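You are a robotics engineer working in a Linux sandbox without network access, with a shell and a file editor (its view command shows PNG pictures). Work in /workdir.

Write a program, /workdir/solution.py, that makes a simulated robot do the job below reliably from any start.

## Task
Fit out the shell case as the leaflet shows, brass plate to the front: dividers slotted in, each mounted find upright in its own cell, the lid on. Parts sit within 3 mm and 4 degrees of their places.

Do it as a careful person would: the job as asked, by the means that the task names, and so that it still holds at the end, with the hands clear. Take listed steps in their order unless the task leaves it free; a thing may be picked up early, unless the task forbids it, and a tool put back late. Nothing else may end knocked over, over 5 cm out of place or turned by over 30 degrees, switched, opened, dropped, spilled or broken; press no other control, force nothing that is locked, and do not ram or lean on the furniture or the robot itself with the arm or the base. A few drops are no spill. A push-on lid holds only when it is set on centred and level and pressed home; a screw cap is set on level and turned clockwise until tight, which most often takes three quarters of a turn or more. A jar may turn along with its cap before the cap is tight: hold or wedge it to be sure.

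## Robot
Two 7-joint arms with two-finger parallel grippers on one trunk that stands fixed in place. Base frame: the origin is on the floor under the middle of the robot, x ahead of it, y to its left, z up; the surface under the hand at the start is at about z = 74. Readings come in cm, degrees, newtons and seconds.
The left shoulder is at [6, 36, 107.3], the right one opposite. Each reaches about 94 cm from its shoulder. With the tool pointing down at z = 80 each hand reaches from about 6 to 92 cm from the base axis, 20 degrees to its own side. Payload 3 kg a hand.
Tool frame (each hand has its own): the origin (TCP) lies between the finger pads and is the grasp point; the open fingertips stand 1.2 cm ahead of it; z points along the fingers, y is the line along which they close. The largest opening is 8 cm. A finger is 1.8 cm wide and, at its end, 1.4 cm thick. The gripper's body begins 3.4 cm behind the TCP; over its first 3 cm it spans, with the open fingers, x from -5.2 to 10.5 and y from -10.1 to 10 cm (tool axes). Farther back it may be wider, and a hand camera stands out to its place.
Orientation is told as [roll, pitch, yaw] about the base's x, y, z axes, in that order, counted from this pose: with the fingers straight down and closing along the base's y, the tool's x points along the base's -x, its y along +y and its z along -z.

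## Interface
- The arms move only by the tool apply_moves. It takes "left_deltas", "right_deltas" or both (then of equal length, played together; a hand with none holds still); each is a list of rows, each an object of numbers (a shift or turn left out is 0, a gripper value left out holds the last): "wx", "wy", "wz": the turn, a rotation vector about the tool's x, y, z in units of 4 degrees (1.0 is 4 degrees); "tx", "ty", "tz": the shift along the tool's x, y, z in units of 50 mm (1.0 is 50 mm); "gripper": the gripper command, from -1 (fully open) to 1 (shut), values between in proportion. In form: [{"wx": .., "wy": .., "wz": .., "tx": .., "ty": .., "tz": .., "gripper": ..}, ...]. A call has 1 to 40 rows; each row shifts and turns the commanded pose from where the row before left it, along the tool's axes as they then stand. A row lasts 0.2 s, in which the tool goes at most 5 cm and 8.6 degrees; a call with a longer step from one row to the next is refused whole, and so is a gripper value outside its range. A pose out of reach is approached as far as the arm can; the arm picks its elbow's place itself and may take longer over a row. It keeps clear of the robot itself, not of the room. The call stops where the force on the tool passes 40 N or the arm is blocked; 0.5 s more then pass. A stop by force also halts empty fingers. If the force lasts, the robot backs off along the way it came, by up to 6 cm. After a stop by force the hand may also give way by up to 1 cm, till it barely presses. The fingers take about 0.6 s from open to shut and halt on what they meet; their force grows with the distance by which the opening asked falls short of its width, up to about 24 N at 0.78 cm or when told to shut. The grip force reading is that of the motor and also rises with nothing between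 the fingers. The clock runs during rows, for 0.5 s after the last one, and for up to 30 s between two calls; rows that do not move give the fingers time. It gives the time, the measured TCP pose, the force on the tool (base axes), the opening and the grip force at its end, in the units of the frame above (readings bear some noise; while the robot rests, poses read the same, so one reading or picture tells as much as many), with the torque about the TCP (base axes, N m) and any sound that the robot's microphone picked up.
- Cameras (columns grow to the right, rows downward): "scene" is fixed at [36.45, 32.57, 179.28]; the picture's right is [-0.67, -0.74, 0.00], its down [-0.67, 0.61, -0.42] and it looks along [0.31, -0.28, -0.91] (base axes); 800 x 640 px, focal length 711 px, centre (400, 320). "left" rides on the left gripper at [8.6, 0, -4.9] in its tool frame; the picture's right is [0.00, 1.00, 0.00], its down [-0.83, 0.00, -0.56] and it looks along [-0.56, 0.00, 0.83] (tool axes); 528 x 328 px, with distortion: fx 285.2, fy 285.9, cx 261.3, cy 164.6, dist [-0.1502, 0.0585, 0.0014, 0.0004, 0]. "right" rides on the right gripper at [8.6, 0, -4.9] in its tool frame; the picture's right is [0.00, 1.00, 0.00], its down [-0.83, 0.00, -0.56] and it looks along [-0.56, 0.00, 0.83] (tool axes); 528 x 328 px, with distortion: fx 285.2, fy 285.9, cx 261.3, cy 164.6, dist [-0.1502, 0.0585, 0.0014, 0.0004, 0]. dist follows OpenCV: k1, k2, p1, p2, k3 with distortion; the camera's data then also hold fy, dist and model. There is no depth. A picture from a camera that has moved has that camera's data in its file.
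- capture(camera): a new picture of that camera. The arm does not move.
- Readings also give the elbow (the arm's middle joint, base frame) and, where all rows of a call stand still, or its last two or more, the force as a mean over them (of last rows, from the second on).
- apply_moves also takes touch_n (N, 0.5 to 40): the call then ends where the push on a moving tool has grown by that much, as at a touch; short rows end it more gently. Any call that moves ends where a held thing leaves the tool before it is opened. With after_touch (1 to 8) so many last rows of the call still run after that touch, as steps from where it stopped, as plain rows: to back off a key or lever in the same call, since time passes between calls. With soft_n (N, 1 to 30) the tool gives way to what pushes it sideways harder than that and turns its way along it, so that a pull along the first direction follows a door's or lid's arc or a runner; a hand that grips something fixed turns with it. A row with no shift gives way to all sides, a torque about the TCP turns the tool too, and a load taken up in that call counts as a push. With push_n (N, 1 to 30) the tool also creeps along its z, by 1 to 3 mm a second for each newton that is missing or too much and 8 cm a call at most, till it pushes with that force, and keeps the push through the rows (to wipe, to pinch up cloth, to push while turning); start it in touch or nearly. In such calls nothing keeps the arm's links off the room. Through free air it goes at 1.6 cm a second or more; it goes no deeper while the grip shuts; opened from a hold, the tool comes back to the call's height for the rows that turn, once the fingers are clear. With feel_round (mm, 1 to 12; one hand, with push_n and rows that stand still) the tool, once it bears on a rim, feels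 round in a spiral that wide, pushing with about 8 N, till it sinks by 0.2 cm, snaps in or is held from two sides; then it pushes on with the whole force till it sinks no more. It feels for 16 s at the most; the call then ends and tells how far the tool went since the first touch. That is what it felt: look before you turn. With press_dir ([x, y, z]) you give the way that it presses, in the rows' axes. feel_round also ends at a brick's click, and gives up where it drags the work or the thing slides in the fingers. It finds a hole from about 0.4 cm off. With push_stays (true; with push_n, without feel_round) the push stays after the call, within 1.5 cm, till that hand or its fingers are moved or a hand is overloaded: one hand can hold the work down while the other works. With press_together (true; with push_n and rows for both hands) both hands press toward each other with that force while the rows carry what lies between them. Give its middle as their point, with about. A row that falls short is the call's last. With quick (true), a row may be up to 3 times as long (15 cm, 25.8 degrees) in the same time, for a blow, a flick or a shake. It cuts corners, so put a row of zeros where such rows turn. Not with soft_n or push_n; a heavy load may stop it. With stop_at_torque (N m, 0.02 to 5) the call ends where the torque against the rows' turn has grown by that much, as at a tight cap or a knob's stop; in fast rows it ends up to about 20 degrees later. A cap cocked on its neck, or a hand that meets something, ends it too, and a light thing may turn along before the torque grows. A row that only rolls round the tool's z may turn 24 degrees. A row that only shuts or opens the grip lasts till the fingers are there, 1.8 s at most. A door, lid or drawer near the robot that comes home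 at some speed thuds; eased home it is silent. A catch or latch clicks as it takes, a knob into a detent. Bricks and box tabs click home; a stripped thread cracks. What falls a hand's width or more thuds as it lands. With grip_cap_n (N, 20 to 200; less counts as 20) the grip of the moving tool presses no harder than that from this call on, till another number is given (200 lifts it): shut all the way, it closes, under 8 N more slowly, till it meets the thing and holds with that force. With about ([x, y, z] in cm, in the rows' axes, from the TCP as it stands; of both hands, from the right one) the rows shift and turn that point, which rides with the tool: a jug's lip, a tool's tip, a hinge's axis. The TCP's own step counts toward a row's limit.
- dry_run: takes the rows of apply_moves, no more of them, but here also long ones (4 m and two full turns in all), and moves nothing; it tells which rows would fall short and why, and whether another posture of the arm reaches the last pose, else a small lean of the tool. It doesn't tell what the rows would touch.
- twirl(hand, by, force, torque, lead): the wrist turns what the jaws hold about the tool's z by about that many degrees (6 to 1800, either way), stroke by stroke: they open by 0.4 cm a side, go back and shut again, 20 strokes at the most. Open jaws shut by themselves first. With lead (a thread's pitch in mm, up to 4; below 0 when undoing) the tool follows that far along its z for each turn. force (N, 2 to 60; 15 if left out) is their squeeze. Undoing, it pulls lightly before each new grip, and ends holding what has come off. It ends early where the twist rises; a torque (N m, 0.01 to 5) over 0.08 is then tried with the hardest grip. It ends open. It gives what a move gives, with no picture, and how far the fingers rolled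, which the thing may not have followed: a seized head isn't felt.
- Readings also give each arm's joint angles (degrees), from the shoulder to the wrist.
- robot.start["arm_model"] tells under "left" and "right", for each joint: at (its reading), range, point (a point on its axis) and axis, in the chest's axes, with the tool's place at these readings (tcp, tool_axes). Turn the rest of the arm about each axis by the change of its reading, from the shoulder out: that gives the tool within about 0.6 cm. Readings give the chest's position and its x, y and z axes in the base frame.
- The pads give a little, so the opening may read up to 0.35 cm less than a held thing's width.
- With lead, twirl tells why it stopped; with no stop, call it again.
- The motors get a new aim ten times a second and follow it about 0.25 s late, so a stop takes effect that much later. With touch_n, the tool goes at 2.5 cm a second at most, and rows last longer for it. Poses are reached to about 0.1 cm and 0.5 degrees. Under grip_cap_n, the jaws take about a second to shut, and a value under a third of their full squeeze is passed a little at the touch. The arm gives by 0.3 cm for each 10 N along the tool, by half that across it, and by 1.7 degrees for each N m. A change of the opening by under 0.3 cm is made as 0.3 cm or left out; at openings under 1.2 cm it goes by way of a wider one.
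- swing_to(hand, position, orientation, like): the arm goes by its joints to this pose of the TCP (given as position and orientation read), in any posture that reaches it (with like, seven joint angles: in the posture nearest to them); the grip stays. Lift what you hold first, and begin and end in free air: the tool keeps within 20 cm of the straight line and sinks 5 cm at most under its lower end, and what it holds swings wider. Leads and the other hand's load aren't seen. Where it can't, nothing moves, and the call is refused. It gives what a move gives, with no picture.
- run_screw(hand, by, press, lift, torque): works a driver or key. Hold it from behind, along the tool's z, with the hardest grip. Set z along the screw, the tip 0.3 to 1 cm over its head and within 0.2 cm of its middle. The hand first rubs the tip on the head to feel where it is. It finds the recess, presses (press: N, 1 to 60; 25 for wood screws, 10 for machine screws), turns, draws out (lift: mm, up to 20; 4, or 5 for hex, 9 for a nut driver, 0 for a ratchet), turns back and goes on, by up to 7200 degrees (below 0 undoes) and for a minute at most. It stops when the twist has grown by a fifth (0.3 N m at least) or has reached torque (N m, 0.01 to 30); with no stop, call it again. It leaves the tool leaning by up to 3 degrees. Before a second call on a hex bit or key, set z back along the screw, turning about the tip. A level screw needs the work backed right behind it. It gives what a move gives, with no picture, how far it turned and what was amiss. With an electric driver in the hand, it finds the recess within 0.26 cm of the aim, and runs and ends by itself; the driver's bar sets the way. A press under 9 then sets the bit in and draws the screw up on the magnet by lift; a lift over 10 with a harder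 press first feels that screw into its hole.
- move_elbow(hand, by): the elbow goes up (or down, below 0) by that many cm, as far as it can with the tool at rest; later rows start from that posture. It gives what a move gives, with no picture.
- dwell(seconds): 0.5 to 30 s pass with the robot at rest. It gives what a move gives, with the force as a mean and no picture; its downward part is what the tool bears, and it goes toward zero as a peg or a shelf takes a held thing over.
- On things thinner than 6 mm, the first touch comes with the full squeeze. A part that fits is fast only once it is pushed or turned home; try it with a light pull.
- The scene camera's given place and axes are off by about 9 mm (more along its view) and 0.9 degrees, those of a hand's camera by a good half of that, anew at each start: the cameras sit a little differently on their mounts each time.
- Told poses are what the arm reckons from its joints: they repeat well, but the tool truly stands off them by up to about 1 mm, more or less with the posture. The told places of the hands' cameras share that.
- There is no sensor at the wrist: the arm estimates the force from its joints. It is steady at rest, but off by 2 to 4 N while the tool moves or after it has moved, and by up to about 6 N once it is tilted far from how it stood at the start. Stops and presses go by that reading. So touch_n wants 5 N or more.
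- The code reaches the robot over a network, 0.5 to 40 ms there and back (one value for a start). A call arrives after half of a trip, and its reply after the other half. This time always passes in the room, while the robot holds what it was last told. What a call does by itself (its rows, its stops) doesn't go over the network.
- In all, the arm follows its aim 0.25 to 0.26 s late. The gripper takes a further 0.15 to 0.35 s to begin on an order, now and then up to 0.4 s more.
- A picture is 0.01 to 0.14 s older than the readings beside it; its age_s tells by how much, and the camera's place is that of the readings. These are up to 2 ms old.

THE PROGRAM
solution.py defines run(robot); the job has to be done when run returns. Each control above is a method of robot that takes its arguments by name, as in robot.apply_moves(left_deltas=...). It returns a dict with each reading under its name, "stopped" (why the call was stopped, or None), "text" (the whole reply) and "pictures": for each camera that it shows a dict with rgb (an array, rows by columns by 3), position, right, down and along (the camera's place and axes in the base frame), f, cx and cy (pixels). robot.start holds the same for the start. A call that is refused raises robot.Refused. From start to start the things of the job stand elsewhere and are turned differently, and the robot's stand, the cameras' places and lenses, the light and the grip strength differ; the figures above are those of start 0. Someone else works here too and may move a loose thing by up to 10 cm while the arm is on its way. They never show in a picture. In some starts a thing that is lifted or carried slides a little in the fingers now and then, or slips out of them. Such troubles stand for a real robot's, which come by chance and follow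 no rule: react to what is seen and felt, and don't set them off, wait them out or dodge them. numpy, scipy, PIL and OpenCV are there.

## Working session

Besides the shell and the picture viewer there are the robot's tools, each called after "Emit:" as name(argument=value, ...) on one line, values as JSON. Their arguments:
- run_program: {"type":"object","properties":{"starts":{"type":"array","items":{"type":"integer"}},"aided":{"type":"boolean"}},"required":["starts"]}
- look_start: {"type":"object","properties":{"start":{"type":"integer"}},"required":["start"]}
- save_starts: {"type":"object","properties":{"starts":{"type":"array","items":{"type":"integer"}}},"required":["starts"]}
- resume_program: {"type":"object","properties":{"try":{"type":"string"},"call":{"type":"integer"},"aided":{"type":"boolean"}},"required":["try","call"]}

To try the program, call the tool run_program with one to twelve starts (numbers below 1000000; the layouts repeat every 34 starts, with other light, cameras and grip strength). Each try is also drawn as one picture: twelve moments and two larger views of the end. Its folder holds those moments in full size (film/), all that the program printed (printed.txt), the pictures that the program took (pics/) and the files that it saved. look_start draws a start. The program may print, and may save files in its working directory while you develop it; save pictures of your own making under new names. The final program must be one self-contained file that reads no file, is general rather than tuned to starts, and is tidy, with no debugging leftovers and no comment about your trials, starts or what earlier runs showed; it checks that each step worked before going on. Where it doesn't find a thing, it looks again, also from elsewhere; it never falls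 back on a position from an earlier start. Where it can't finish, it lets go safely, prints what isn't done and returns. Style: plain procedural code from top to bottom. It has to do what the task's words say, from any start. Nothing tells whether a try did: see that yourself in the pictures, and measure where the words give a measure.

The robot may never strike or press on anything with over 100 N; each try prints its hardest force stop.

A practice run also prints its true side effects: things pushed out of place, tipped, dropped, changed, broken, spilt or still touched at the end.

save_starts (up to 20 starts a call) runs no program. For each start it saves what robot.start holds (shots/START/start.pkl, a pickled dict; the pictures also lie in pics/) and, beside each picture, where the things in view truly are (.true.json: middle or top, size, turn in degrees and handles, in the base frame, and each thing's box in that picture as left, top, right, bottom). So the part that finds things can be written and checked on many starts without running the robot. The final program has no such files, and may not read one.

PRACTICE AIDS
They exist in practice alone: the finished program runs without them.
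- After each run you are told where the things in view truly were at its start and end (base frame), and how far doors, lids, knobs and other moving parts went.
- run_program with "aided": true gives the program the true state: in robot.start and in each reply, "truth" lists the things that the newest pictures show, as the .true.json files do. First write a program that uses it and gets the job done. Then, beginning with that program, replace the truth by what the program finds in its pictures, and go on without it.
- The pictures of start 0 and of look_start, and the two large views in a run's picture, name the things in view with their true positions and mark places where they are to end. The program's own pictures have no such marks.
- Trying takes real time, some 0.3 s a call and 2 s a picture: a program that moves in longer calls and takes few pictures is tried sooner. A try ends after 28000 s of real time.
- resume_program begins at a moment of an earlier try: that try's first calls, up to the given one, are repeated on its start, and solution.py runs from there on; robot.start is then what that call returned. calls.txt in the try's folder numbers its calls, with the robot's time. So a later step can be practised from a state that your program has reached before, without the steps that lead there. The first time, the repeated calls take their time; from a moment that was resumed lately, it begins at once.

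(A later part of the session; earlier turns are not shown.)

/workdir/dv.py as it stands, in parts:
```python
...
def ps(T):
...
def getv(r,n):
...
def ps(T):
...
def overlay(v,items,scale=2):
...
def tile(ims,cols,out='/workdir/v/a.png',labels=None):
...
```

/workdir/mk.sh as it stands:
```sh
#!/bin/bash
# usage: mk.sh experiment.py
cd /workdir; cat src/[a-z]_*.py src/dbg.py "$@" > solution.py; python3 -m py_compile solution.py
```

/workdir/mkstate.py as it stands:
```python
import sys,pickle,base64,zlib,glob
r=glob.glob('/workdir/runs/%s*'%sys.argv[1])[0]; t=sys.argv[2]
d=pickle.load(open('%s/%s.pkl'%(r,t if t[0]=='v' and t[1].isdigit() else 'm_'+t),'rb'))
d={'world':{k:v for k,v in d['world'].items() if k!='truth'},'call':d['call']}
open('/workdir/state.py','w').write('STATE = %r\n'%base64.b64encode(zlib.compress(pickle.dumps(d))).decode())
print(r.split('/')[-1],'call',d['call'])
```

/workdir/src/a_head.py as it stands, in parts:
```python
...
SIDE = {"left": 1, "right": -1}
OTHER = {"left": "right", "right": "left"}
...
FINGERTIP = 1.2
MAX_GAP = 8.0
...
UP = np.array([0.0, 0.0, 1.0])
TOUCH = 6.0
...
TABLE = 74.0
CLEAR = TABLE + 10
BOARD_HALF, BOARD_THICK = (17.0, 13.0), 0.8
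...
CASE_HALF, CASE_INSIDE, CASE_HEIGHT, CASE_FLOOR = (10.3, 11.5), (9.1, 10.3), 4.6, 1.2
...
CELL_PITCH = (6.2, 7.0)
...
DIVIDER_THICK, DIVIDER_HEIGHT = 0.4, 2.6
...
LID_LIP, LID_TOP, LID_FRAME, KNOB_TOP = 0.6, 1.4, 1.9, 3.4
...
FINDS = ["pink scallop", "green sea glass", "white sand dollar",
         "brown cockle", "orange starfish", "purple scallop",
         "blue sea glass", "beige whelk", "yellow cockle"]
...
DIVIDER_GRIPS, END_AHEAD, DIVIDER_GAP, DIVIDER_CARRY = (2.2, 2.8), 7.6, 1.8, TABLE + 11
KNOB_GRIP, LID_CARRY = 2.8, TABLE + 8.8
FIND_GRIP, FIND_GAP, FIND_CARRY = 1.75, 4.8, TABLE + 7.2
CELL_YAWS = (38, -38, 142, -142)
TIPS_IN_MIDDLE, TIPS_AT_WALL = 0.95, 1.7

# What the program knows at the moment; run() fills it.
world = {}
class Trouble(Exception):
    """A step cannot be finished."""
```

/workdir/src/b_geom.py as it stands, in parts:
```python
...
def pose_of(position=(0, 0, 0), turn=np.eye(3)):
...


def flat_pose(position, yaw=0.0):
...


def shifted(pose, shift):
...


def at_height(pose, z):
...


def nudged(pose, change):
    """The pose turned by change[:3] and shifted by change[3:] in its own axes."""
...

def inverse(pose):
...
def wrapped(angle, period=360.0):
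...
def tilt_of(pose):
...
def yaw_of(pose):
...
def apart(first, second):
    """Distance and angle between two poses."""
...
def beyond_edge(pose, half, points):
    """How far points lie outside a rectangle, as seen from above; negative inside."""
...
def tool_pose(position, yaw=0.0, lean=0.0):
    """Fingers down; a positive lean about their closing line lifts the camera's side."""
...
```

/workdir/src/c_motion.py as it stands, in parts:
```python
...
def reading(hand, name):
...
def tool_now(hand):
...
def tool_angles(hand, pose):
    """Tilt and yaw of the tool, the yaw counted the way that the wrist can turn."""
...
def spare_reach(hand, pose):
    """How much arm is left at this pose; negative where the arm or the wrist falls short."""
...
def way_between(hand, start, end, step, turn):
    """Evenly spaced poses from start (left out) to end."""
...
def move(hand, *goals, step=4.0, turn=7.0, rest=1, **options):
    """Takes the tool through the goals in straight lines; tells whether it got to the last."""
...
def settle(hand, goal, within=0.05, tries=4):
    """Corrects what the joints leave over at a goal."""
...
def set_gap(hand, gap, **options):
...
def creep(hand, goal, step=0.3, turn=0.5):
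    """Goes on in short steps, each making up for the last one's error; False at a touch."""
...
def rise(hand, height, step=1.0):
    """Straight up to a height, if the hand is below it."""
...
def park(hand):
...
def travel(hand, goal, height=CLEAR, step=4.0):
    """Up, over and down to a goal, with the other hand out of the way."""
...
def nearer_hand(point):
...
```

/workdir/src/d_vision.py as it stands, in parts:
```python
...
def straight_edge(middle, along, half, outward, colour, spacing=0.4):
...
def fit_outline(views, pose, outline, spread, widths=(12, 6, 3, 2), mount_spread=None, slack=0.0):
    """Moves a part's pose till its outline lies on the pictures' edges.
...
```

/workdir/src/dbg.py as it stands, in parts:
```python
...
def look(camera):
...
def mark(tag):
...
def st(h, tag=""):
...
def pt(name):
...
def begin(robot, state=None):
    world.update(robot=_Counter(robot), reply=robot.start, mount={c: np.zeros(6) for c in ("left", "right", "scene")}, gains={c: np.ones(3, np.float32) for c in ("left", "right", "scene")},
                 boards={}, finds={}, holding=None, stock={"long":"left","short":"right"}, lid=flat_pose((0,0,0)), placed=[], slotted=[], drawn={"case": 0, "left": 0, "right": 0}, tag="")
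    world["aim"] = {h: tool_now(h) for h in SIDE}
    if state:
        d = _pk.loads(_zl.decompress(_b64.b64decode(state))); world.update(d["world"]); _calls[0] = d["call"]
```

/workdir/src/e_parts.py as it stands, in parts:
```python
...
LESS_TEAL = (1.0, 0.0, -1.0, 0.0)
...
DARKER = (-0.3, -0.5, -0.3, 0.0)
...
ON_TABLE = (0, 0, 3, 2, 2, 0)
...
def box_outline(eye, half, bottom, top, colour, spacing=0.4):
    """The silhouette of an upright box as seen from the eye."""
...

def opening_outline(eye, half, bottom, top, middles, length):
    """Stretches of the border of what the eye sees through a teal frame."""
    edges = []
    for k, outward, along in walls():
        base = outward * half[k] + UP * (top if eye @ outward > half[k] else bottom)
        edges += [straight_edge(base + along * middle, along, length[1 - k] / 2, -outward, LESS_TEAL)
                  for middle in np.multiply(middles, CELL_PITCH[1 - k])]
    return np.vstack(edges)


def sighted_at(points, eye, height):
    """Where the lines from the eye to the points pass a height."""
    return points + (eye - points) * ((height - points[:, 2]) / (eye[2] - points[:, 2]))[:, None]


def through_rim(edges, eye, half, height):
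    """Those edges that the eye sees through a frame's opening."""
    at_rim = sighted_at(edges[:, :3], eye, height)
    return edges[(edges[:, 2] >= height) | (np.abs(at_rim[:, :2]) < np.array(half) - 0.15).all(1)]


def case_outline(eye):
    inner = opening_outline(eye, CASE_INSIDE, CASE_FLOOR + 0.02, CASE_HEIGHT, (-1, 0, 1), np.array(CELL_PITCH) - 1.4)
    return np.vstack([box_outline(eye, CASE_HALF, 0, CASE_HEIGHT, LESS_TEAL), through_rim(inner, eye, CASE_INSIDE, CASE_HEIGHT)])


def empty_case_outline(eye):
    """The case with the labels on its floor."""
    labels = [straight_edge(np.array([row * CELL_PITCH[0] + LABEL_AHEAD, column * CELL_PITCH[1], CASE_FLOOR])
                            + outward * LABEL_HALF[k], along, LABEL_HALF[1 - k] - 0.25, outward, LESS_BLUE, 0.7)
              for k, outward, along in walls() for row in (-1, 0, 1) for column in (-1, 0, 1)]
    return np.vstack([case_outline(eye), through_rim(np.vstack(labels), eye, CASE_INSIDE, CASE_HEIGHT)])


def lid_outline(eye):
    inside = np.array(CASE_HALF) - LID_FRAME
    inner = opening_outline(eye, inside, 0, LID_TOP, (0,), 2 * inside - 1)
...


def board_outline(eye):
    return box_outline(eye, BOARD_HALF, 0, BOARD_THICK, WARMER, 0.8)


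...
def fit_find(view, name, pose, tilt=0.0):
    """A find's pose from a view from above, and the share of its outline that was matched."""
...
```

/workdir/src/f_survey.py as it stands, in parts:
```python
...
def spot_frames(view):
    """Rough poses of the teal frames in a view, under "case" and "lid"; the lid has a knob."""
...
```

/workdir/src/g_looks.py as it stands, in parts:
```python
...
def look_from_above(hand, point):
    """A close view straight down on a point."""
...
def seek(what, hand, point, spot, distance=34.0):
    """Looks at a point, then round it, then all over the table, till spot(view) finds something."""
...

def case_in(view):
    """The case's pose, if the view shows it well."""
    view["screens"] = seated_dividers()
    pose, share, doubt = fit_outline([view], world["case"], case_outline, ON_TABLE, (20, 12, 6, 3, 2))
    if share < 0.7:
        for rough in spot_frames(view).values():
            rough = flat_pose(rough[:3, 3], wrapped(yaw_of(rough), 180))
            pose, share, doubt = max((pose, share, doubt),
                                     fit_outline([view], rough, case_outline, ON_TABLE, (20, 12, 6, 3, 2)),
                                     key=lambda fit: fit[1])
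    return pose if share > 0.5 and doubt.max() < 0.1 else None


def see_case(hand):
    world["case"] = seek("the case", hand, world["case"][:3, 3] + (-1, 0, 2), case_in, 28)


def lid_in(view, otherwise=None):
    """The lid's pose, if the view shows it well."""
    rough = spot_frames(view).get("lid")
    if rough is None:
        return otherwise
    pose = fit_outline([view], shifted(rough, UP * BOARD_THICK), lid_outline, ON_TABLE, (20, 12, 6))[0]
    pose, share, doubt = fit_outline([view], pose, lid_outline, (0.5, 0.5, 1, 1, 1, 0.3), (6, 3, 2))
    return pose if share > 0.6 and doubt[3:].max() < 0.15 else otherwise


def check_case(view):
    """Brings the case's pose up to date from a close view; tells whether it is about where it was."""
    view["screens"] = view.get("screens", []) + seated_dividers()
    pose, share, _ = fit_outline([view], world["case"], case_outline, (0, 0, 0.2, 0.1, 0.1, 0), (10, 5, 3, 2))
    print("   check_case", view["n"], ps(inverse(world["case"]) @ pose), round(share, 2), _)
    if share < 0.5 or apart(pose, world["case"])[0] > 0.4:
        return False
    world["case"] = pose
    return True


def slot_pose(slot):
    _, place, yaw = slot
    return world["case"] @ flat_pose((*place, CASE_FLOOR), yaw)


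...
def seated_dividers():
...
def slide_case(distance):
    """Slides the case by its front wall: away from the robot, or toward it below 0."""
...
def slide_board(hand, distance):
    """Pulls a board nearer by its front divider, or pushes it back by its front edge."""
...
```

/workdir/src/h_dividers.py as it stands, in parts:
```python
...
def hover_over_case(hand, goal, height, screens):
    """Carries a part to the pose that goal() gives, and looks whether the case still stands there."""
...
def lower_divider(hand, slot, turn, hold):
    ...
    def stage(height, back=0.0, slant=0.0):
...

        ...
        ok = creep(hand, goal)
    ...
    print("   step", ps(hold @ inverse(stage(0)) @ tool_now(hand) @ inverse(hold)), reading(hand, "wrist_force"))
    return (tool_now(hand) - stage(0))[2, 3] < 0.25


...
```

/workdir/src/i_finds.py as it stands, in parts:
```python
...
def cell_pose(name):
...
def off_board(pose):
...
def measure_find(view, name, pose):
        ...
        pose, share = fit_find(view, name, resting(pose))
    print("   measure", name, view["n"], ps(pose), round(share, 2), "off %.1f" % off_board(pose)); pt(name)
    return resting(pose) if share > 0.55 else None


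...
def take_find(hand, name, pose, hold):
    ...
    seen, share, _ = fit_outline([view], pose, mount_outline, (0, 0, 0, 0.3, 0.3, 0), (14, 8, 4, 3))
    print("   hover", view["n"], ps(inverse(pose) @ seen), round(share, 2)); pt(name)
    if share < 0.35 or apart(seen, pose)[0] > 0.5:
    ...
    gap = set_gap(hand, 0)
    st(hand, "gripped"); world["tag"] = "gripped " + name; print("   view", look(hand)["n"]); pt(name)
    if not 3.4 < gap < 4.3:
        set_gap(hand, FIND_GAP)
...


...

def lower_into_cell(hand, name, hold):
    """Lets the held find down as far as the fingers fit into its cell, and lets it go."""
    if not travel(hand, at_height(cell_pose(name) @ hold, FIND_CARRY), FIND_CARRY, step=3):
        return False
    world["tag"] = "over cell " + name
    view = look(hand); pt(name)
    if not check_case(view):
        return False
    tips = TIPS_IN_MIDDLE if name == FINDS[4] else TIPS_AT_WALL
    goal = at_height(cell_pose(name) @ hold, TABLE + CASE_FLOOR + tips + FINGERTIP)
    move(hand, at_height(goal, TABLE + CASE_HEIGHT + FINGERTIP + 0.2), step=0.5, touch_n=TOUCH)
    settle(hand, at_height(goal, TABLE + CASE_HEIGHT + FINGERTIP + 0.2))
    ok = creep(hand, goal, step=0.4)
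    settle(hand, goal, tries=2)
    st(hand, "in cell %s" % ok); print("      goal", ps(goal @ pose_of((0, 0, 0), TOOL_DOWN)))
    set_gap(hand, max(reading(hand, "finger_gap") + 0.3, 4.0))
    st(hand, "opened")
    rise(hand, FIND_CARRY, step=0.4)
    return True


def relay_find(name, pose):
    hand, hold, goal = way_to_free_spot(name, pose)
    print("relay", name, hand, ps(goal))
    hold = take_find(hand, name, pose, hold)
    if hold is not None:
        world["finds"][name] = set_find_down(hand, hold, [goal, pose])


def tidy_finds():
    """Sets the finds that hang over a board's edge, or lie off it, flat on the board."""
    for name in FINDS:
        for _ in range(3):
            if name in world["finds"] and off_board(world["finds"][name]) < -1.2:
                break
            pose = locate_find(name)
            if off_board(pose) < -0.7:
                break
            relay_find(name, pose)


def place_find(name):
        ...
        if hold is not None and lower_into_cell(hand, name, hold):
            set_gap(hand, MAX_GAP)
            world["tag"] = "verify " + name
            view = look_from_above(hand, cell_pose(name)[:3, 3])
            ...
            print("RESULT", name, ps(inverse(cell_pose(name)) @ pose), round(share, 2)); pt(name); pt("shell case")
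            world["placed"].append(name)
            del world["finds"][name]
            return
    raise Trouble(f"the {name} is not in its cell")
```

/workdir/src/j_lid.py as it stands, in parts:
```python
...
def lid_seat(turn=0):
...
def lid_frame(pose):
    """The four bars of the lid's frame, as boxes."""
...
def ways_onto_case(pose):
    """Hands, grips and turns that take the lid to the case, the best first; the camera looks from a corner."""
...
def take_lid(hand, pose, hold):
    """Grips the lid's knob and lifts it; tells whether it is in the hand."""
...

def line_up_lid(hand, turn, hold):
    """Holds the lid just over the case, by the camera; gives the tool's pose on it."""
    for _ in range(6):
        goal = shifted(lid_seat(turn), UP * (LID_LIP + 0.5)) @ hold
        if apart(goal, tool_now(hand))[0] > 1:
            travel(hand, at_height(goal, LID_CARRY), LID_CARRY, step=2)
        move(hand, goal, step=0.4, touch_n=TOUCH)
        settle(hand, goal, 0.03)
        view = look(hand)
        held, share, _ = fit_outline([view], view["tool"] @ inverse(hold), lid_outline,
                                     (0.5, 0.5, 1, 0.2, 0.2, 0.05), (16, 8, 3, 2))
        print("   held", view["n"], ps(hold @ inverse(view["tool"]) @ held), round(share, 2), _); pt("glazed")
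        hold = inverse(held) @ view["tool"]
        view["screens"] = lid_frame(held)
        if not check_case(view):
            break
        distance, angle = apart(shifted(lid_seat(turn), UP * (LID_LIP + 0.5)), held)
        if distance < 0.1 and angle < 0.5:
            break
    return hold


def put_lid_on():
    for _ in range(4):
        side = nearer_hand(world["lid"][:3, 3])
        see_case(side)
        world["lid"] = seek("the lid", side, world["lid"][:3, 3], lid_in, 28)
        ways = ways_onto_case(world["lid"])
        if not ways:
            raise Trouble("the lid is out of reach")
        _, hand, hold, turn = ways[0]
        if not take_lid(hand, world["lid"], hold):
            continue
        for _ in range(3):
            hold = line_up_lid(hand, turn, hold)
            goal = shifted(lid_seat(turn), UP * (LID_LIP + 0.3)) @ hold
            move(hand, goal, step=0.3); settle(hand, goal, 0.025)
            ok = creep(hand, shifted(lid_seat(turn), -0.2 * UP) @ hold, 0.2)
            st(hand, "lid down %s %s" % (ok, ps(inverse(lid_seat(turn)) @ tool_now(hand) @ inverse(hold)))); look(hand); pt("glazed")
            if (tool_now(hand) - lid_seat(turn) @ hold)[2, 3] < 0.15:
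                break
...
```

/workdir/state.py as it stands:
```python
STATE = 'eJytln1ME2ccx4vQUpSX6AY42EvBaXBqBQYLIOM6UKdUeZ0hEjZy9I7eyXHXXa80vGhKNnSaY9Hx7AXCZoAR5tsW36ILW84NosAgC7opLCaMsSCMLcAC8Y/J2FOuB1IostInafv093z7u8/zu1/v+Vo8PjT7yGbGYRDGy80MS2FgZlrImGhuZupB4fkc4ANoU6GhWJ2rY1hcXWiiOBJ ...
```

```bash
cd /workdir; python3 - <<'E'
p='src/e_parts.py'; s=open(p).read()
a=s.index("def opening_outline("); b=s.index("def empty_case_outline(")
s=s[:a]+'''def sighted_at(points, eye, height):
    """Where the lines from the eye to the points pass a height."""
    return points + (eye - points) * ((height - points[:, 2]) / (eye[2] - points[:, 2]))[:, None]


def inside_case(edges, eye):
    """Those edges that the eye sees through the case's opening."""
    at_rim = sighted_at(edges[:, :3], eye, CASE_HEIGHT)
    return edges[(edges[:, 2] >= CASE_HEIGHT) | (np.abs(at_rim[:, :2]) < np.array(CASE_INSIDE) - 0.15).all(1)]


def case_outline(eye):
    """The case's silhouette, and the border of what shows of its floor between the slots."""
    inner = []
    for k, outward, along in walls():
        base = outward * CASE_INSIDE[k] + UP * (CASE_HEIGHT if eye @ outward > CASE_INSIDE[k] else CASE_FLOOR + 0.02)
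        inner += [straight_edge(base + along * cell * CELL_PITCH[1 - k], along, CELL_PITCH[1 - k] / 2 - 0.7, -outward, LESS_TEAL)
                  for cell in (-1, 0, 1)]
    return np.vstack([box_outline(eye, CASE_HALF, 0, CASE_HEIGHT, LESS_TEAL), inside_case(np.vstack(inner), eye)])


'''+s[b:]
s=s.replace("through_rim(np.vstack(labels), eye, CASE_INSIDE, CASE_HEIGHT)","inside_case(np.vstack(labels), eye)")
a=s.index("def lid_outline("); b=s.index("def board_outline(")
s=s[:a]+'''def grid_outline(eye):
    """The edges of the tops of the four dividers in the case."""
    return np.vstack([straight_edge(outward * (CELL_PITCH[k] + side * DIVIDER_THICK) / 2 + UP * (CASE_FLOOR + DIVIDER_HEIGHT),
                                    along, CASE_INSIDE[1 - k] - 1, side * outward, DARKER)
                      for k, outward, along in walls() for side in (-1, 1)])


def lid_outline(eye, bottom=LID_LIP, top=LID_TOP):
    inside = np.array(CASE_HALF) - LID_FRAME
    inner = [straight_edge(outward * inside[k] + UP * top, along, inside[1 - k] - 0.5, -outward,
                           LESS_TEAL if eye @ outward > inside[k] else DARKER) for k, outward, along in walls()]
    return np.vstack([box_outline(eye, CASE_HALF, bottom, top, LESS_TEAL), *inner])


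def shut_case_outline(eye):
    return lid_outline(eye, 0, CASE_HEIGHT - LID_LIP + LID_TOP)


'''+s[b:]
open(p,'w').write(s)
E
cat > t24.py <<'E'
from dv import *
v=getv(26,29); P=flat_pose((65.15,9.53,79.15),0.3); v['screens']=lid_frame(P)
for dx in (0,0.3,-0.5,2):
    C,s,d=fit_outline([v],nudged(world['case'],(0,0,0,dx,dx/2,0)),grid_outline,(0,0,0.3,0.2,0.2,0),(10,5,3,2)); print(ps(inverse(world['case'])@C),s,d)
    if dx==0: im=overlay(v,[(C,grid_outline)],1.5)
v=getv(26,32); C,s,d=fit_outline([v],world['case'],shut_case_outline,ON_TABLE,(20,12,6,3,2)); print(ps(inverse(world['case'])@C),s,d)
tile([im,overlay(v,[(C,shut_case_outline)],1.5)],2)
E
python3 t24.py
```

```text
[0.02 0.01 0.00 | y 0.06 t 0.00 0.00] 0.9035714285714286 [0.   0.   0.05 0.01 0.01 0.  ]
[0.02 0.01 0.00 | y 0.07 t 0.00 0.00] 0.9035714285714286 [0.   0.   0.05 0.01 0.01 0.  ]
[-0.29 0.01 0.00 | y 0.14 t 0.00 0.00] 0.5319148936170213 [0.   0.   0.06 0.01 0.01 0.  ]
[2.08 0.99 0.00 | y 0.00 t 0.00 0.00] 0.12411347517730496 [0.   0.   0.22 0.02 0.03 0.  ]
[0.04 0.07 0.00 | y 0.00 t 0.00 0.00] 0.8668407310704961 [0.   0.   0.07 0.01 0.01 0.  ]
```

View /workdir/v/a.png

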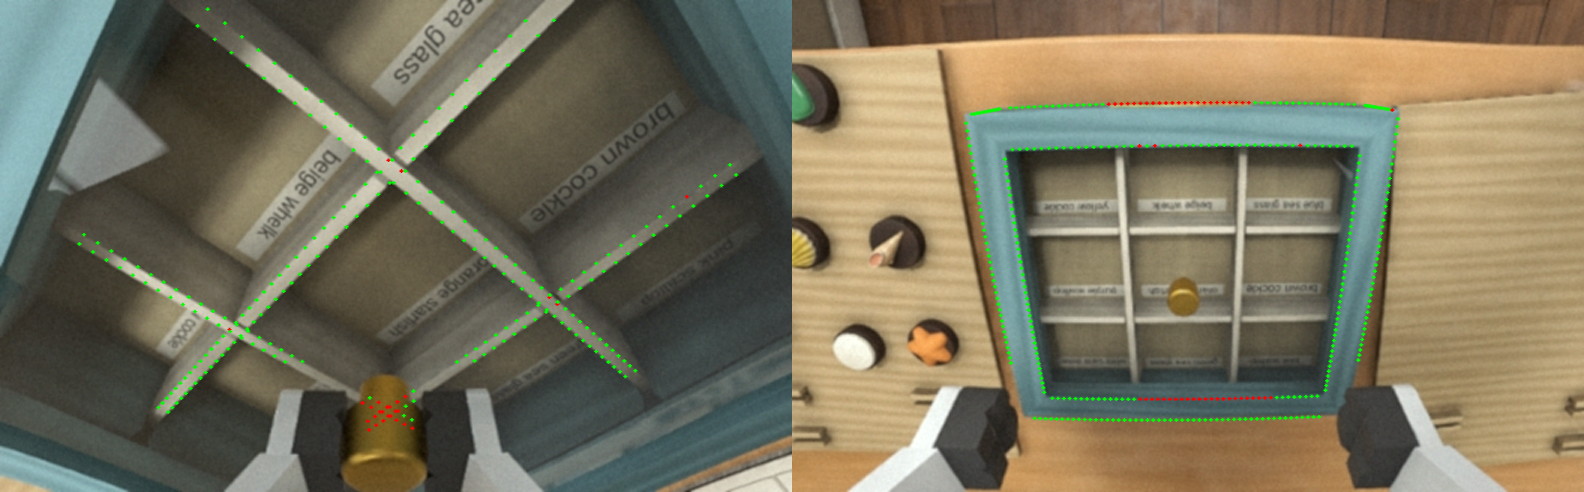

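```bash
cd /workdir; python3 - <<'E'
p='src/g_looks.py'; s=open(p).read()
a=s.index("def case_in(view):"); b=s.index("def slot_pose(slot):")
s=s[:a]+'''def case_in(view):
    """The case's pose, if the view shows it well."""
    outline = shut_case_outline if world["shut"] else case_outline
    view["screens"] = seated_dividers()
    fits = [fit_outline([view], world["case"], outline, ON_TABLE, (20, 12, 6, 3, 2))]
    if fits[0][1] < 0.7:
        fits += [fit_outline([view], flat_pose(rough[:3, 3], wrapped(yaw_of(rough), 180)), outline, ON_TABLE, (20, 12, 6, 3, 2))
                 for what, rough in spot_frames(view).items() if what == "case" or world["shut"]]
    pose, share, doubt = max(fits, key=lambda fit: fit[1])
    return pose if share > 0.5 and doubt.max() < 0.15 else None


def see_case(hand):
    world["case"] = seek("the case", hand, world["case"][:3, 3] + (-1, 0, 2), case_in, 28)


def check_case(view, outline=case_outline):
    """Brings the case's pose up to date from a close view; tells whether it is about where it was."""
    view["screens"] = view.get("screens", []) + seated_dividers()
    pose, share, _ = fit_outline([view], world["case"], outline, (0, 0, 0.2, 0.1, 0.1, 0), (10, 5, 3, 2))
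    print("   check_case", view["n"], ps(inverse(world["case"]) @ pose), round(share, 2))
    if share < 0.5 or apart(pose, world["case"])[0] > 0.4:
        return False
    world["case"] = pose
    return True


def lid_in(view, otherwise=None):
    """The lid's pose, if the view shows it well."""
    rough = spot_frames(view).get("lid")
    if rough is None:
        return otherwise
    on_case = beyond_edge(world["case"], CASE_HALF, rough[:3, 3]) < 0
    pose = shifted(rough, UP * (CASE_HEIGHT - LID_LIP / 2 if on_case else BOARD_THICK))
    pose = fit_outline([view], pose, lid_outline, ON_TABLE, (20, 12, 6))[0]
    pose, share, doubt = fit_outline([view], pose, lid_outline, (0.7, 0.7, 1, 1, 1, 0.3), (6, 3, 2))
    return pose if share > 0.55 and doubt[3:].max() < 0.15 else otherwise


'''+s[b:]
open(p,'w').write(s)
p='src/dbg.py'; s=open(p).read()
s=s.replace('holding=None,','holding=None, shut=False,')
open(p,'w').write(s)
p='src/a_head.py'; s=open(p).read()
s=s.replace("2.8, TABLE + 8.8","2.8, TABLE + 10.5")
open(p,'w').write(s)
p='src/j_lid.py'; s=open(p).read()
a=s.index("def line_up_lid(")
s=s[:a]+'''def line_up_lid(hand, turn, hold):
    """Holds the lid just over the case and measures both through its glass; gives the tool's pose on it."""
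    for _ in range(3):
        goal = shifted(lid_seat(turn), UP * (LID_LIP + 0.7)) @ hold
        travel(hand, at_height(goal, LID_CARRY), LID_CARRY, step=2)
        move(hand, goal, step=0.4, touch_n=TOUCH)
        view = look(hand)
        held, share, _ = fit_outline([view], view["tool"] @ inverse(hold), lid_outline,
                                     (0.3, 0.3, 2, 0.3, 0.3, 0.05), (24, 12, 6, 3, 2))
        print("   held", view["n"], ps(hold @ inverse(view["tool"]) @ held), round(share, 2), _); pt("glazed")
        hold = inverse(held) @ view["tool"]
        view["screens"] = lid_frame(held)
        if check_case(view, grid_outline):
            return hold
        see_case(OTHER[hand])
    return hold


def lower_lid(hand, turn, hold, off=(0, 0, 0)):
    """Presses the held lid down into the case; tells whether it went home."""
    seat = lid_seat(turn) @ pose_of(off) @ hold
    above = shifted(seat, UP * (LID_LIP + 0.2))
    move(hand, above, step=0.3, touch_n=TOUCH)
    settle(hand, above, 0.035)
    ok = creep(hand, shifted(seat, -0.3 * UP), 0.2)
    st(hand, "lid down %s %s" % (ok, ps(inverse(lid_seat(turn)) @ tool_now(hand) @ inverse(hold)))); look(hand); pt("glazed")
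    return (tool_now(hand) - seat)[2, 3] < 0.15


def put_lid_on():
    for _ in range(5):
        side = nearer_hand(world["lid"][:3, 3])
        world["lid"] = seek("the lid", side, world["lid"][:3, 3], lid_in, 28)
        off = inverse(lid_seat()) @ world["lid"]; print("lid at", ps(off))
        if np.abs(off[:3, 3]).max() < 0.25 and tilt_of(off) < 0.9 and abs(wrapped(yaw_of(off), 180)) < 1.5:
            world["shut"] = True
            return
        ways = ways_onto_case(world["lid"])
        if not ways:
            raise Trouble("the lid is out of reach")
        _, hand, hold, turn = ways[0]
        if take_lid(hand, world["lid"], hold):
            for _ in range(3):
                hold = line_up_lid(hand, turn, hold)
                if lower_lid(hand, turn, hold):
                    break
            set_gap(hand, 4)
            rise(hand, CLEAR + 2)
            world["lid"] = lid_seat()
    raise Trouble("the lid is not on")
'''
open(p,'w').write(s)
E
cat > e10.py <<'E'
def run(robot):
    begin(robot, STATE)
    h="left"; world["lid"] = seek("the lid", h, world["lid"][:3, 3], lid_in, 28)
    _, h, hold, turn = ways_onto_case(world["lid"])[0]
    take_lid(h, world["lid"], hold)
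    for off in ((0.15,0,0),(-0.15,0,0),(0,0.25,0),(0,-0.25,0),(0.4,0.3,0)):
        hold = line_up_lid(h, turn, hold); print(off); lower_lid(h, turn, hold, off)
    set_gap(h,4); rise(h, CLEAR+2); world["lid"]=lid_seat()
    put_lid_on()
    mark("lid")
    slide_case(world["drawn"]["case"])
    for h in SIDE:
        if world["drawn"][h] > 1: slide_board(h, world["drawn"][h])
    for h in SIDE: park(h)
E
python3 mkstate.py 026 slotted; ./mk.sh state.py e10.py
```

```text
026_start0 call 318
```

Emit:
resume_program(try="026_start0", call=318, aided=true)

```text
start 0: the program ran to its end; ended at 711 s after 151 calls; force stops 0; side effects: none; picture: runs/027_start0/film.png
truly, at the start (base frame, cm): long divider middle [81.1, 39.0, 76.1], turned -84.0 degrees; short divider middle [82.6, -18.5, 76.1], turned -90.0 degrees; long divider middle [85.9, 39.5, 76.1], turned -84.0 degrees; short divider middle [87.4, -18.5, 76.1], turned -90.0 degrees; mounted pink scallop middle [68.3, -26.3, 75.8], turned -90.0 degrees; mounted green sea glass middle [55.1, -14.5, 75.4], turned -27.0 degrees; mounted white sand dollar middle [77.3, -16.6, 75.7], turned 2.0 degrees; mounted brown cockle middle [56.9, -30.8, 75.9], turned 47.0 degrees; mounted orange starfish middle [76.7, -10.0, 75.8], turned -107.0 degrees; mounted purple scallop middle [60.4, -21.1, 75.8], turned -44.0 degrees; mounted blue sea glass middle [75.2, -24.9, 75.6], turned -112.0 degrees; mounted beige whelk middle [68.3, -10.7, 76.1], turned -44.0 degrees; mounted yellow cockle middle [68.3, -18.5, 75.9], turned -113.0 degrees; glazed case lid middle [66.2, 37.4, 76.5], turned -84.0 degrees; mounted shell board middle [72.8, -18.5, 74.8], turned -90.0 degrees; shell case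 middle [73.8, 9.5, 76.3], turned -90.0 degrees
truly, at the end (base frame, cm): long divider middle [76.6, 9.5, 76.5], turned -90.0 degrees; short divider middle [73.5, 13.1, 76.5], turned -180.0 degrees; long divider middle [70.4, 9.5, 76.5], turned -90.0 degrees; short divider middle [73.5, 6.0, 76.5], turned 180.0 degrees; mounted pink scallop middle [68.1, -26.2, 75.8], turned -90.0 degrees; mounted green sea glass middle [58.0, -14.6, 75.6], turned -25.0 degrees; mounted white sand dollar middle [77.1, -16.6, 75.7], turned 2.0 degrees; mounted brown cockle middle [56.7, -30.8, 75.9], turned 47.0 degrees; mounted orange starfish middle [76.5, -10.0, 75.8], turned -107.0 degrees; mounted purple scallop middle [60.2, -21.1, 75.8], turned -44.0 degrees; mounted blue sea glass middle [75.0, -24.9, 75.6], turned -112.0 degrees; mounted beige whelk middle [68.1, -10.7, 76.1], turned -44.0 degrees; mounted yellow cockle middle [68.1, -18.5, 75.9], turned -113.0 degrees; glazed case lid middle [73.6, 9.6, 79.7], turned -90.0 degrees; case lid board middle [70.4, 37.8, 74.8], turned -84.0 degrees
y -0.39 t -0.47 0.21] 0.86 [0.2  0.21 0.21 0.01 0.02 0.01]
      T glazed case lid [65.1, 9.6, 80.9] 0.0 1
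   check_case 12 [0.00 -0.02 0.00 | y -0.01 t 0.00 0.00] 0.89
(0.4, 0.3, 0)
   lid down False [0.23 0.34 0.39 | y -0.14 t 0.19 -0.13] left t=587 [65.28 10.02 81.10 | y -47.30 t 0.15 0.28] F [0.4, 0.9, -3.2] gap 1.76 24.0 stopped in row 2 (left hand): the force on the tool changed  
      T glazed case lid [65.3, 10.1, 80.0] -1.0 2
lid at [0.17 0.47 0.43 | y -0.74 t 1.69 1.24]
   hover 15 [0.10 -0.01 0.08 | y -0.31 t -0.04 -0.01] 0.72 [0.07 0.09 0.08 0.01 0.01 0.01]
      T glazed case lid [65.3, 10.0, 80.0] -1.0 2
   gripped right t=611 [65.39 9.85 81.27 | y -48.30 t 1.43 1.41] F [1.3, -1.0, 1.4] gap 1.74 24.2  
   held 17 [-0.02 -0.03 -0.06 | y -0.35 t 0.68 -0.63] 0.8 [0.19 0.21 0.15 0.01 0.02 0.01]
      T glazed case lid [65.0, 9.4, 80.6] 0.0 1
   check_case 17 [0.02 0.05 0.00 | y -0.02 t 0.00 0.00] 0.88
   lid down False [0.05 -0.03 0.32 | y 0.10 t 0.36 0.02] right t=626 [65.22 9.56 81.18 | y -47.10 t -0.33 0.65] F [1.8, -0.8, -1.8] gap 1.74 23.9 stopped in row 2 (right hand): the force on the tool changed 
      T glazed case lid [65.1, 9.7, 79.9] 0.0 1
   held 19 [-0.07 0.13 -0.02 | y -0.08 t 0.36 -0.22] 0.9 [0.15 0.16 0.15 0.01 0.02 0.01]
      T glazed case lid [65.0, 9.8, 80.9] 0.0 1
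   check_case 19 [0.02 -0.02 0.00 | y -0.01 t 0.00 0.00] 0.87
   lid down False [-0.04 0.01 0.09 | y 0.02 t 0.09 -0.10] right t=640 [65.22 9.49 80.98 | y -47.10 t -0.96 0.74] F [2.1, -1.9, 0.0] gap 1.74 24.4 stopped in row 2 (right hand): the force on the tool changed 
      T glazed case lid [65.1, 9.6, 79.7] 0.0 0
lid at [-0.12 0.03 0.01 | y -0.03 t 0.02 0.14]
MARK lid call 444 t=651
   shoved left t=664 [62.25 9.30 77.36 | y 0.10 t 0.00 0.00] F [-5.2, -0.3, 1.9] gap 6.95 0.1  
case slid [73.66 9.57 74.00 | y 0.24 t 0.00 0.00] {'case': np.float64(0.07633835493268748), 'left': np.float64(0.8373072677274109), 'right': np.float64(4.552399585151974)}
   board 24 [68.21 -18.53 74.00 | y 0.38 t 0.00 0.00] [68.14 -18.55 74.00 | y 0.36 t 0.00 0.00] 0.9
   shoved right t=695 [54.71 -18.60 75.40 | y 0.10 t 0.00 -0.10] F [0.1, -1.5, 1.6] gap 7.0 0.1  
   board 25 [72.69 -18.52 74.00 | y 0.36 t 0.00 0.00] [72.57 -18.54 74.00 | y 0.32 t 0.00 0.00] 0.95
board slid right [68.14 -18.55 74.00 | y 0.36 t 0.00 0.00] [72.57 -18.54 74.00 | y 0.32 t 0.00 0.00] {'case': np.float64(0.07633835493268748), 'left': np.float64(0.8373072677274109), 'right': np.float64(0.12802779942785492)}
```

```bash
cd /workdir; cut -c1-170 runs/027_start0/printed.txt | sed -n 1,30p
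```

```text
   hover 2 [0.11 -0.05 -0.00 | y 0.02 t -0.07 0.03] 0.82 [0.07 0.08 0.08 0.01 0.01 0.01]
      T glazed case lid [65.3, 37.3, 76.5] 6.0 0
   gripped left t=520 [65.27 37.22 77.58 | y -41.90 t 0.00 0.00] F [-0.3, -0.4, -0.7] gap 1.76 24.0  
   held 4 [-0.03 -0.07 0.07 | y 0.07 t -0.11 -0.08] 0.89 [0.17 0.18 0.18 0.01 0.02 0.01]
      T glazed case lid [65.0, 9.5, 80.9] 0.0 0
   check_case 4 [-0.05 0.03 0.00 | y 0.03 t 0.00 0.00] 0.89
(0.15, 0, 0)
   lid down False [0.10 -0.01 0.06 | y 0.04 t -0.03 0.12] left t=541 [65.29 9.57 80.79 | y -47.50 t 0.08 0.21] F [0.4, -0.8, -1.9] gap 1.76 24.0 stopped in row 2 (left ha
      T glazed case lid [65.3, 9.6, 79.7] 0.0 0
   held 6 [-0.01 -0.01 -0.00 | y -0.03 t 0.03 -0.08] 0.9 [0.17 0.18 0.18 0.01 0.02 0.01]
      T glazed case lid [65.2, 9.6, 80.9] 0.0 0
   check_case 6 [0.00 -0.00 0.00 | y -0.01 t 0.00 0.00] 0.89
(-0.15, 0, 0)
   lid down False [-0.05 -0.00 0.03 | y 0.12 t 0.33 -0.33] left t=551 [65.13 9.56 80.77 | y -47.40 t 0.42 -0.16] F [2.0, -1.8, -1.1] gap 1.76 24.0 stopped in row 2 (left 
      T glazed case lid [65.1, 9.6, 79.7] 0.0 0
   held 8 [0.03 -0.04 0.05 | y -0.23 t -0.36 0.14] 0.86 [0.18 0.19 0.19 0.01 0.02 0.01]
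      T glazed case lid [65.2, 9.7, 80.9] 0.0 1
   check_case 8 [-0.02 0.00 0.00 | y -0.00 t 0.00 0.00] 0.9
(0, 0.25, 0)
   lid down False [-0.01 0.29 0.40 | y -0.00 t -0.03 -0.19] left t=564 [65.11 9.89 81.09 | y -47.30 t 0.42 -0.16] F [-0.1, -0.9, -2.1] gap 1.76 24.3 stopped in row 2 (lef
      T glazed case lid [65.1, 9.9, 80.0] 0.0 2
   held 10 [-0.06 0.12 -0.07 | y 0.22 t 0.95 -0.59] 0.89 [0.19 0.2  0.24 0.01 0.02 0.01]
      T glazed case lid [65.2, 9.7, 80.9] 0.0 1
   check_case 10 [-0.04 0.00 0.00 | y -0.02 t 0.00 0.00] 0.89
(0, -0.25, 0)
   lid down False [0.03 -0.27 0.41 | y -0.16 t 0.32 0.02] left t=575 [65.22 9.24 81.17 | y -47.70 t -0.18 0.65] F [0.4, 0.2, -2.2] gap 1.76 24.1 stopped in row 2 (left ha
      T glazed case lid [65.2, 9.3, 80.1] 0.0 1
   held 12 [0.13 -0.21 0.05 | y -0.39 t -0.47 0.21] 0.86 [0.2  0.21 0.21 0.01 0.02 0.01]
      T glazed case lid [65.1, 9.6, 80.9] 0.0 1
   check_case 12 [0.00 -0.02 0.00 | y -0.01 t 0.00 0.00] 0.89
```

```bash
cd /workdir
python3 - <<'E'
p='src/j_lid.py'; s=open(p).read()
s=s.replace(", off=(0, 0, 0)):","):").replace(" @ pose_of(off) @ hold"," @ hold").replace("[2, 3] < 0.15","[2, 3] < 0.2").replace("; look(hand); pt(\"glazed\")","").replace("; look(hand)\n","\n")
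open(p,'w').write(s)
p='src/a_head.py'; s=open(p).read()
s=s.replace("1.75, 4.8, TABLE + 7.2","2.0, 4.8, TABLE + 7.6").replace("0.95, 1.7\n","0.9, 1.6\nPRESS_GAP = 2.0\n")
open(p,'w').write(s)
p='src/i_finds.py'; s=open(p).read()
s=s.replace('''    st(hand, "gripped"); world["tag"] = "gripped " + name; print("   view", look(hand)["n"]); pt(name)
''','''    st(hand, "gripped")
''')
s=s.replace('''    print("   hover", view["n"], ps(inverse(pose) @ seen), round(share, 2)); pt(name)''','''    print("   hover", view["n"], ps(inverse(pose) @ seen), round(share, 2))''')
s=s.replace('''"off %.1f" % off_board(pose)); pt(name)''','''"off %.1f" % off_board(pose))''')
a=s.index("def lower_into_cell("); b=s.index("def relay_find(")
s=s[:a]+'''def lower_into_cell(hand, name, hold):
    """Lets the held find down as far as the fingers fit into its cell, and lets it go."""
    hover_over_case(hand, lambda: cell_pose(name) @ hold, FIND_CARRY, lambda tool: []); pt(name)
    tips = TIPS_IN_MIDDLE if name == FINDS[4] else TIPS_AT_WALL
    goal = at_height(cell_pose(name) @ hold, TABLE + CASE_FLOOR + tips + FINGERTIP)
    above = at_height(goal, TABLE + CASE_HEIGHT + FINGERTIP + 0.2)
    move(hand, above, step=0.5, touch_n=TOUCH)
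    settle(hand, above)
    ok = creep(hand, goal, step=0.4)
    settle(hand, goal, 0.04, 2)
    print("   in cell", ok, ps(hold @ inverse(goal) @ tool_now(hand) @ inverse(hold)), reading(hand, "wrist_force"), reading(hand, "finger_gap"))
    set_gap(hand, max(reading(hand, "finger_gap") + 0.2, 3.86))
    print("   opened", ps(hold @ inverse(goal) @ tool_now(hand) @ inverse(hold)), reading(hand, "wrist_force"), reading(hand, "finger_gap"))
    rise(hand, FIND_CARRY, step=0.4)
    return True


def see_in_cell(hand, name):
    """The pose of a find in its cell, or None if it does not show there."""
    view = look_from_above(hand, cell_pose(name)[:3, 3])
    if not check_case(view):
        see_case(hand)
        view = look_from_above(hand, cell_pose(name)[:3, 3])
    pose, share = fit_find(view, name, cell_pose(name))
    print("   CELL", name, view["n"], ps(inverse(cell_pose(name)) @ pose), round(share, 2)); pt(name)
    return pose if share > 0.5 else None


def drag_find(hand, name, pose, goal):
    """Presses both fingertips on a find and drags it to a goal; going round in a loop lets it turn easily."""
    holds = [tool_pose(UP * 5.0, yaw + 90 * ("whelk" in name)) for yaw in (0, 180)]
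    hold = min(holds, key=lambda hold: abs(tool_angles(hand, pose @ hold)[1]) - 100 * min(spare_reach(hand, pose @ hold), 1))
    set_gap(hand, PRESS_GAP)
    travel(hand, pose @ hold)
    settle(hand, pose @ hold)
    move(hand, shifted(pose @ hold, -2.9 * UP), step=0.2, touch_n=TOUCH)
    start = at_height(pose @ hold, tool_now(hand)[2, 3] - 0.25)
    end = at_height(goal @ hold, start[2, 3])
    way = way_between(hand, start, end, 99, abs(wrapped(yaw_of(goal) - yaw_of(pose))) / 15.5 + 1e-6)
    loops = np.linspace(0, 4 * np.pi, len(way) + 1)[1:]
    move(hand, start, step=0.3); f0 = reading(hand, "wrist_force")
    move(hand, *[each @ pose_of((0.22 * np.sin(loop), 0, 0)) for each, loop in zip(way, loops)], rest=2)
    print("   dragged tips %.2f" % (start[2, 3] + 0.25 - 1.2 - 75.2), f0, reading(hand, "wrist_force"), ps(hold @ inverse(end) @ tool_now(hand) @ inverse(hold)))
    rise(hand, FIND_CARRY, step=0.4)


'''+s[b:]
a=s.index("            set_gap(hand, MAX_GAP)\n            world[\"tag\"]"); b=s.index('            world["placed"].append(name)')
s=s[:a]+'''            pose = see_in_cell(hand, name)
'''+s[b:]
s=s.replace('''            del world["finds"][name]
            return
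''','''            del world["finds"][name]
            return hand, pose
''')
open(p,'w').write(s)
E
cat > e11.py <<'E'
def run(robot):
    begin(robot, STATE)
    for name in FINDS:
        place_find(name)
    mark("placed")
    for h in SIDE: park(h)
E
./mk.sh state.py e11.py
```

```text
(no output)
```

Emit:
resume_program(try="026_start0", call=318, aided=true)

```text
start 0: the program ran to its end; ended at 957 s after 310 calls; force stops 0; side effects: none; picture: runs/028_start0/film.png
truly, at the start (base frame, cm): long divider middle [81.1, 39.0, 76.1], turned -84.0 degrees; short divider middle [82.6, -18.5, 76.1], turned -90.0 degrees; long divider middle [85.9, 39.5, 76.1], turned -84.0 degrees; short divider middle [87.4, -18.5, 76.1], turned -90.0 degrees; mounted pink scallop middle [68.3, -26.3, 75.8], turned -90.0 degrees; mounted green sea glass middle [55.1, -14.5, 75.4], turned -27.0 degrees; mounted white sand dollar middle [77.3, -16.6, 75.7], turned 2.0 degrees; mounted brown cockle middle [56.9, -30.8, 75.9], turned 47.0 degrees; mounted orange starfish middle [76.7, -10.0, 75.8], turned -107.0 degrees; mounted purple scallop middle [60.4, -21.1, 75.8], turned -44.0 degrees; mounted blue sea glass middle [75.2, -24.9, 75.6], turned -112.0 degrees; mounted beige whelk middle [68.3, -10.7, 76.1], turned -44.0 degrees; mounted yellow cockle middle [68.3, -18.5, 75.9], turned -113.0 degrees; glazed case lid middle [66.2, 37.4, 76.5], turned -84.0 degrees; mounted shell board middle [72.8, -18.5, 74.8], turned -90.0 degrees; shell case middle [73.8, 9.5, 76.3], turned -90.0 degrees
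truly, at the end (base frame, cm): long divider middle [68.3, 9.4, 76.5], turned -90.0 degrees; short divider middle [65.2, 12.9, 76.5], turned -180.0 degrees; long divider middle [62.1, 9.4, 76.5], turned -90.0 degrees; short divider middle [65.2, 5.9, 76.5], turned -180.0 degrees; mounted pink scallop middle [71.3, 16.5, 76.2], turned -92.0 degrees; mounted green sea glass middle [71.1, 9.4, 76.0], turned -100.0 degrees; mounted white sand dollar middle [71.1, 2.1, 76.1], turned -19.0 degrees; mounted brown cockle middle [65.1, 16.3, 76.3], turned -90.0 degrees; mounted orange starfish middle [65.1, 9.5, 76.2], turned -91.0 degrees; mounted purple scallop middle [65.1, 2.4, 76.2], turned -89.0 degrees; mounted blue sea glass middle [58.9, 16.4, 76.0], turned -90.0 degrees; mounted beige whelk middle [59.1, 9.3, 76.5], turned -89.0 degrees; mounted yellow cockle middle [59.0, 2.3, 76.3], turned -89.0 degrees; glazed case lid middle [65.3, 37.3, 76.5], turned -84.0 degrees; case lid board middle [70.4, 37.8, 74.8], turned -84.0 degrees; mounted shell board middle [68.2, -18.5, 74.8], turned -90.0 degrees
 [0.06 -0.00 0.06 | y -0.04 t 0.10 -0.20] [0.3, -0.4, 0.5] 3.87
   check_case 26 [0.01 0.07 0.00 | y 0.08 t 0.00 0.00] 1.0
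   CELL purple scallop 26 [-0.14 -0.10 -0.03 | y 2.35 t 0.00 0.00] 0.64
      T mounted purple scallop [65.1, 2.4, 76.2] 1.0 0
   measure blue sea glass 27 [70.55 -24.97 74.81 | y -20.70 t 0.00 0.00] 1.0 off -6.5
place blue sea glass right merit 0.78 yaw 38
   hover 28 [0.03 0.09 0.00 | y -0.00 t 0.00 0.00] 0.54
   gripped right t=835 [70.63 -24.91 76.77 | y 17.50 t 0.03 -0.10] F [0.1, -0.8, 2.6] gap 3.56 23.6  
   check_case 29 [0.05 -0.06 0.00 | y 0.13 t 0.00 0.00] 0.83
      T mounted blue sea glass [59.1, 16.6, 80.4] -1.0 0
   in cell True [0.01 -0.06 0.00 | y 0.35 t -0.14 0.02] [2.1, -1.0, 1.0] 3.56
   opened [0.01 -0.03 -0.04 | y 0.25 t -0.14 0.02] [1.6, -1.4, 0.7] 3.87
   check_case 30 [-0.05 0.02 0.00 | y 0.20 t 0.00 0.00] 0.94
   CELL blue sea glass 30 [0.31 -0.02 -0.01 | y 169.66 t 0.00 0.00] 0.3
      T mounted blue sea glass [58.9, 16.4, 76.0] 0.0 0
   measure beige whelk 31 [63.62 -10.74 74.80 | y 45.86 t 0.00 0.00] 0.95 off -5.2
place beige whelk right merit 0.75 yaw 142
   hover 32 [0.06 0.00 0.00 | y -0.00 t 0.00 0.00] 0.56
   gripped right t=886 [63.64 -10.68 76.78 | y -172.30 t -0.13 0.18] F [2.0, -0.8, 1.7] gap 3.56 24.1  
   check_case 33 [0.03 -0.03 0.00 | y 0.03 t 0.00 0.00] 0.68
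      T mounted beige whelk [59.1, 9.4, 80.9] 1.0 0
   in cell True [0.05 -0.05 -0.04 | y -0.13 t 0.06 0.08] [1.0, -1.5, 2.2] 3.56
   opened [0.05 -0.05 -0.05 | y -0.13 t 0.06 0.08] [1.0, -1.7, 2.3] 3.87
   check_case 34 [0.04 0.05 0.00 | y -0.02 t 0.00 0.00] 0.98
   CELL beige whelk 34 [0.09 -0.18 -0.03 | y 0.86 t 0.00 0.00] 0.72
      T mounted beige whelk [59.1, 9.3, 76.5] 1.0 0
   measure yellow cockle 35 [63.71 -18.51 74.75 | y -22.88 t 0.00 0.00] 1.0 off -12.5
place yellow cockle right merit 0.78 yaw 142
   hover 36 [-0.03 -0.02 0.00 | y 0.00 t 0.00 0.00] 0.52
   gripped right t=926 [63.72 -18.52 76.79 | y 118.90 t 0.18 0.10] F [1.3, -1.5, 1.8] gap 3.56 23.6  
   check_case 37 [-0.07 -0.02 0.00 | y 0.02 t 0.00 0.00] 0.76
      T mounted yellow cockle [59.2, 2.5, 80.6] 0.0 0
   in cell True [0.02 -0.02 -0.04 | y 0.04 t -0.22 0.05] [2.2, -1.7, 1.2] 3.56
   opened [0.02 -0.02 -0.03 | y 0.04 t -0.22 0.05] [1.9, -1.0, 1.9] 3.85
   check_case 38 [0.04 -0.00 0.00 | y -0.04 t 0.00 0.00] 0.97
   CELL yellow cockle 38 [0.00 -0.06 -0.00 | y 0.21 t 0.00 0.00] 0.85
      T mounted yellow cockle [59.0, 2.3, 76.3] 1.0 0
MARK placed call 626 t=951
```

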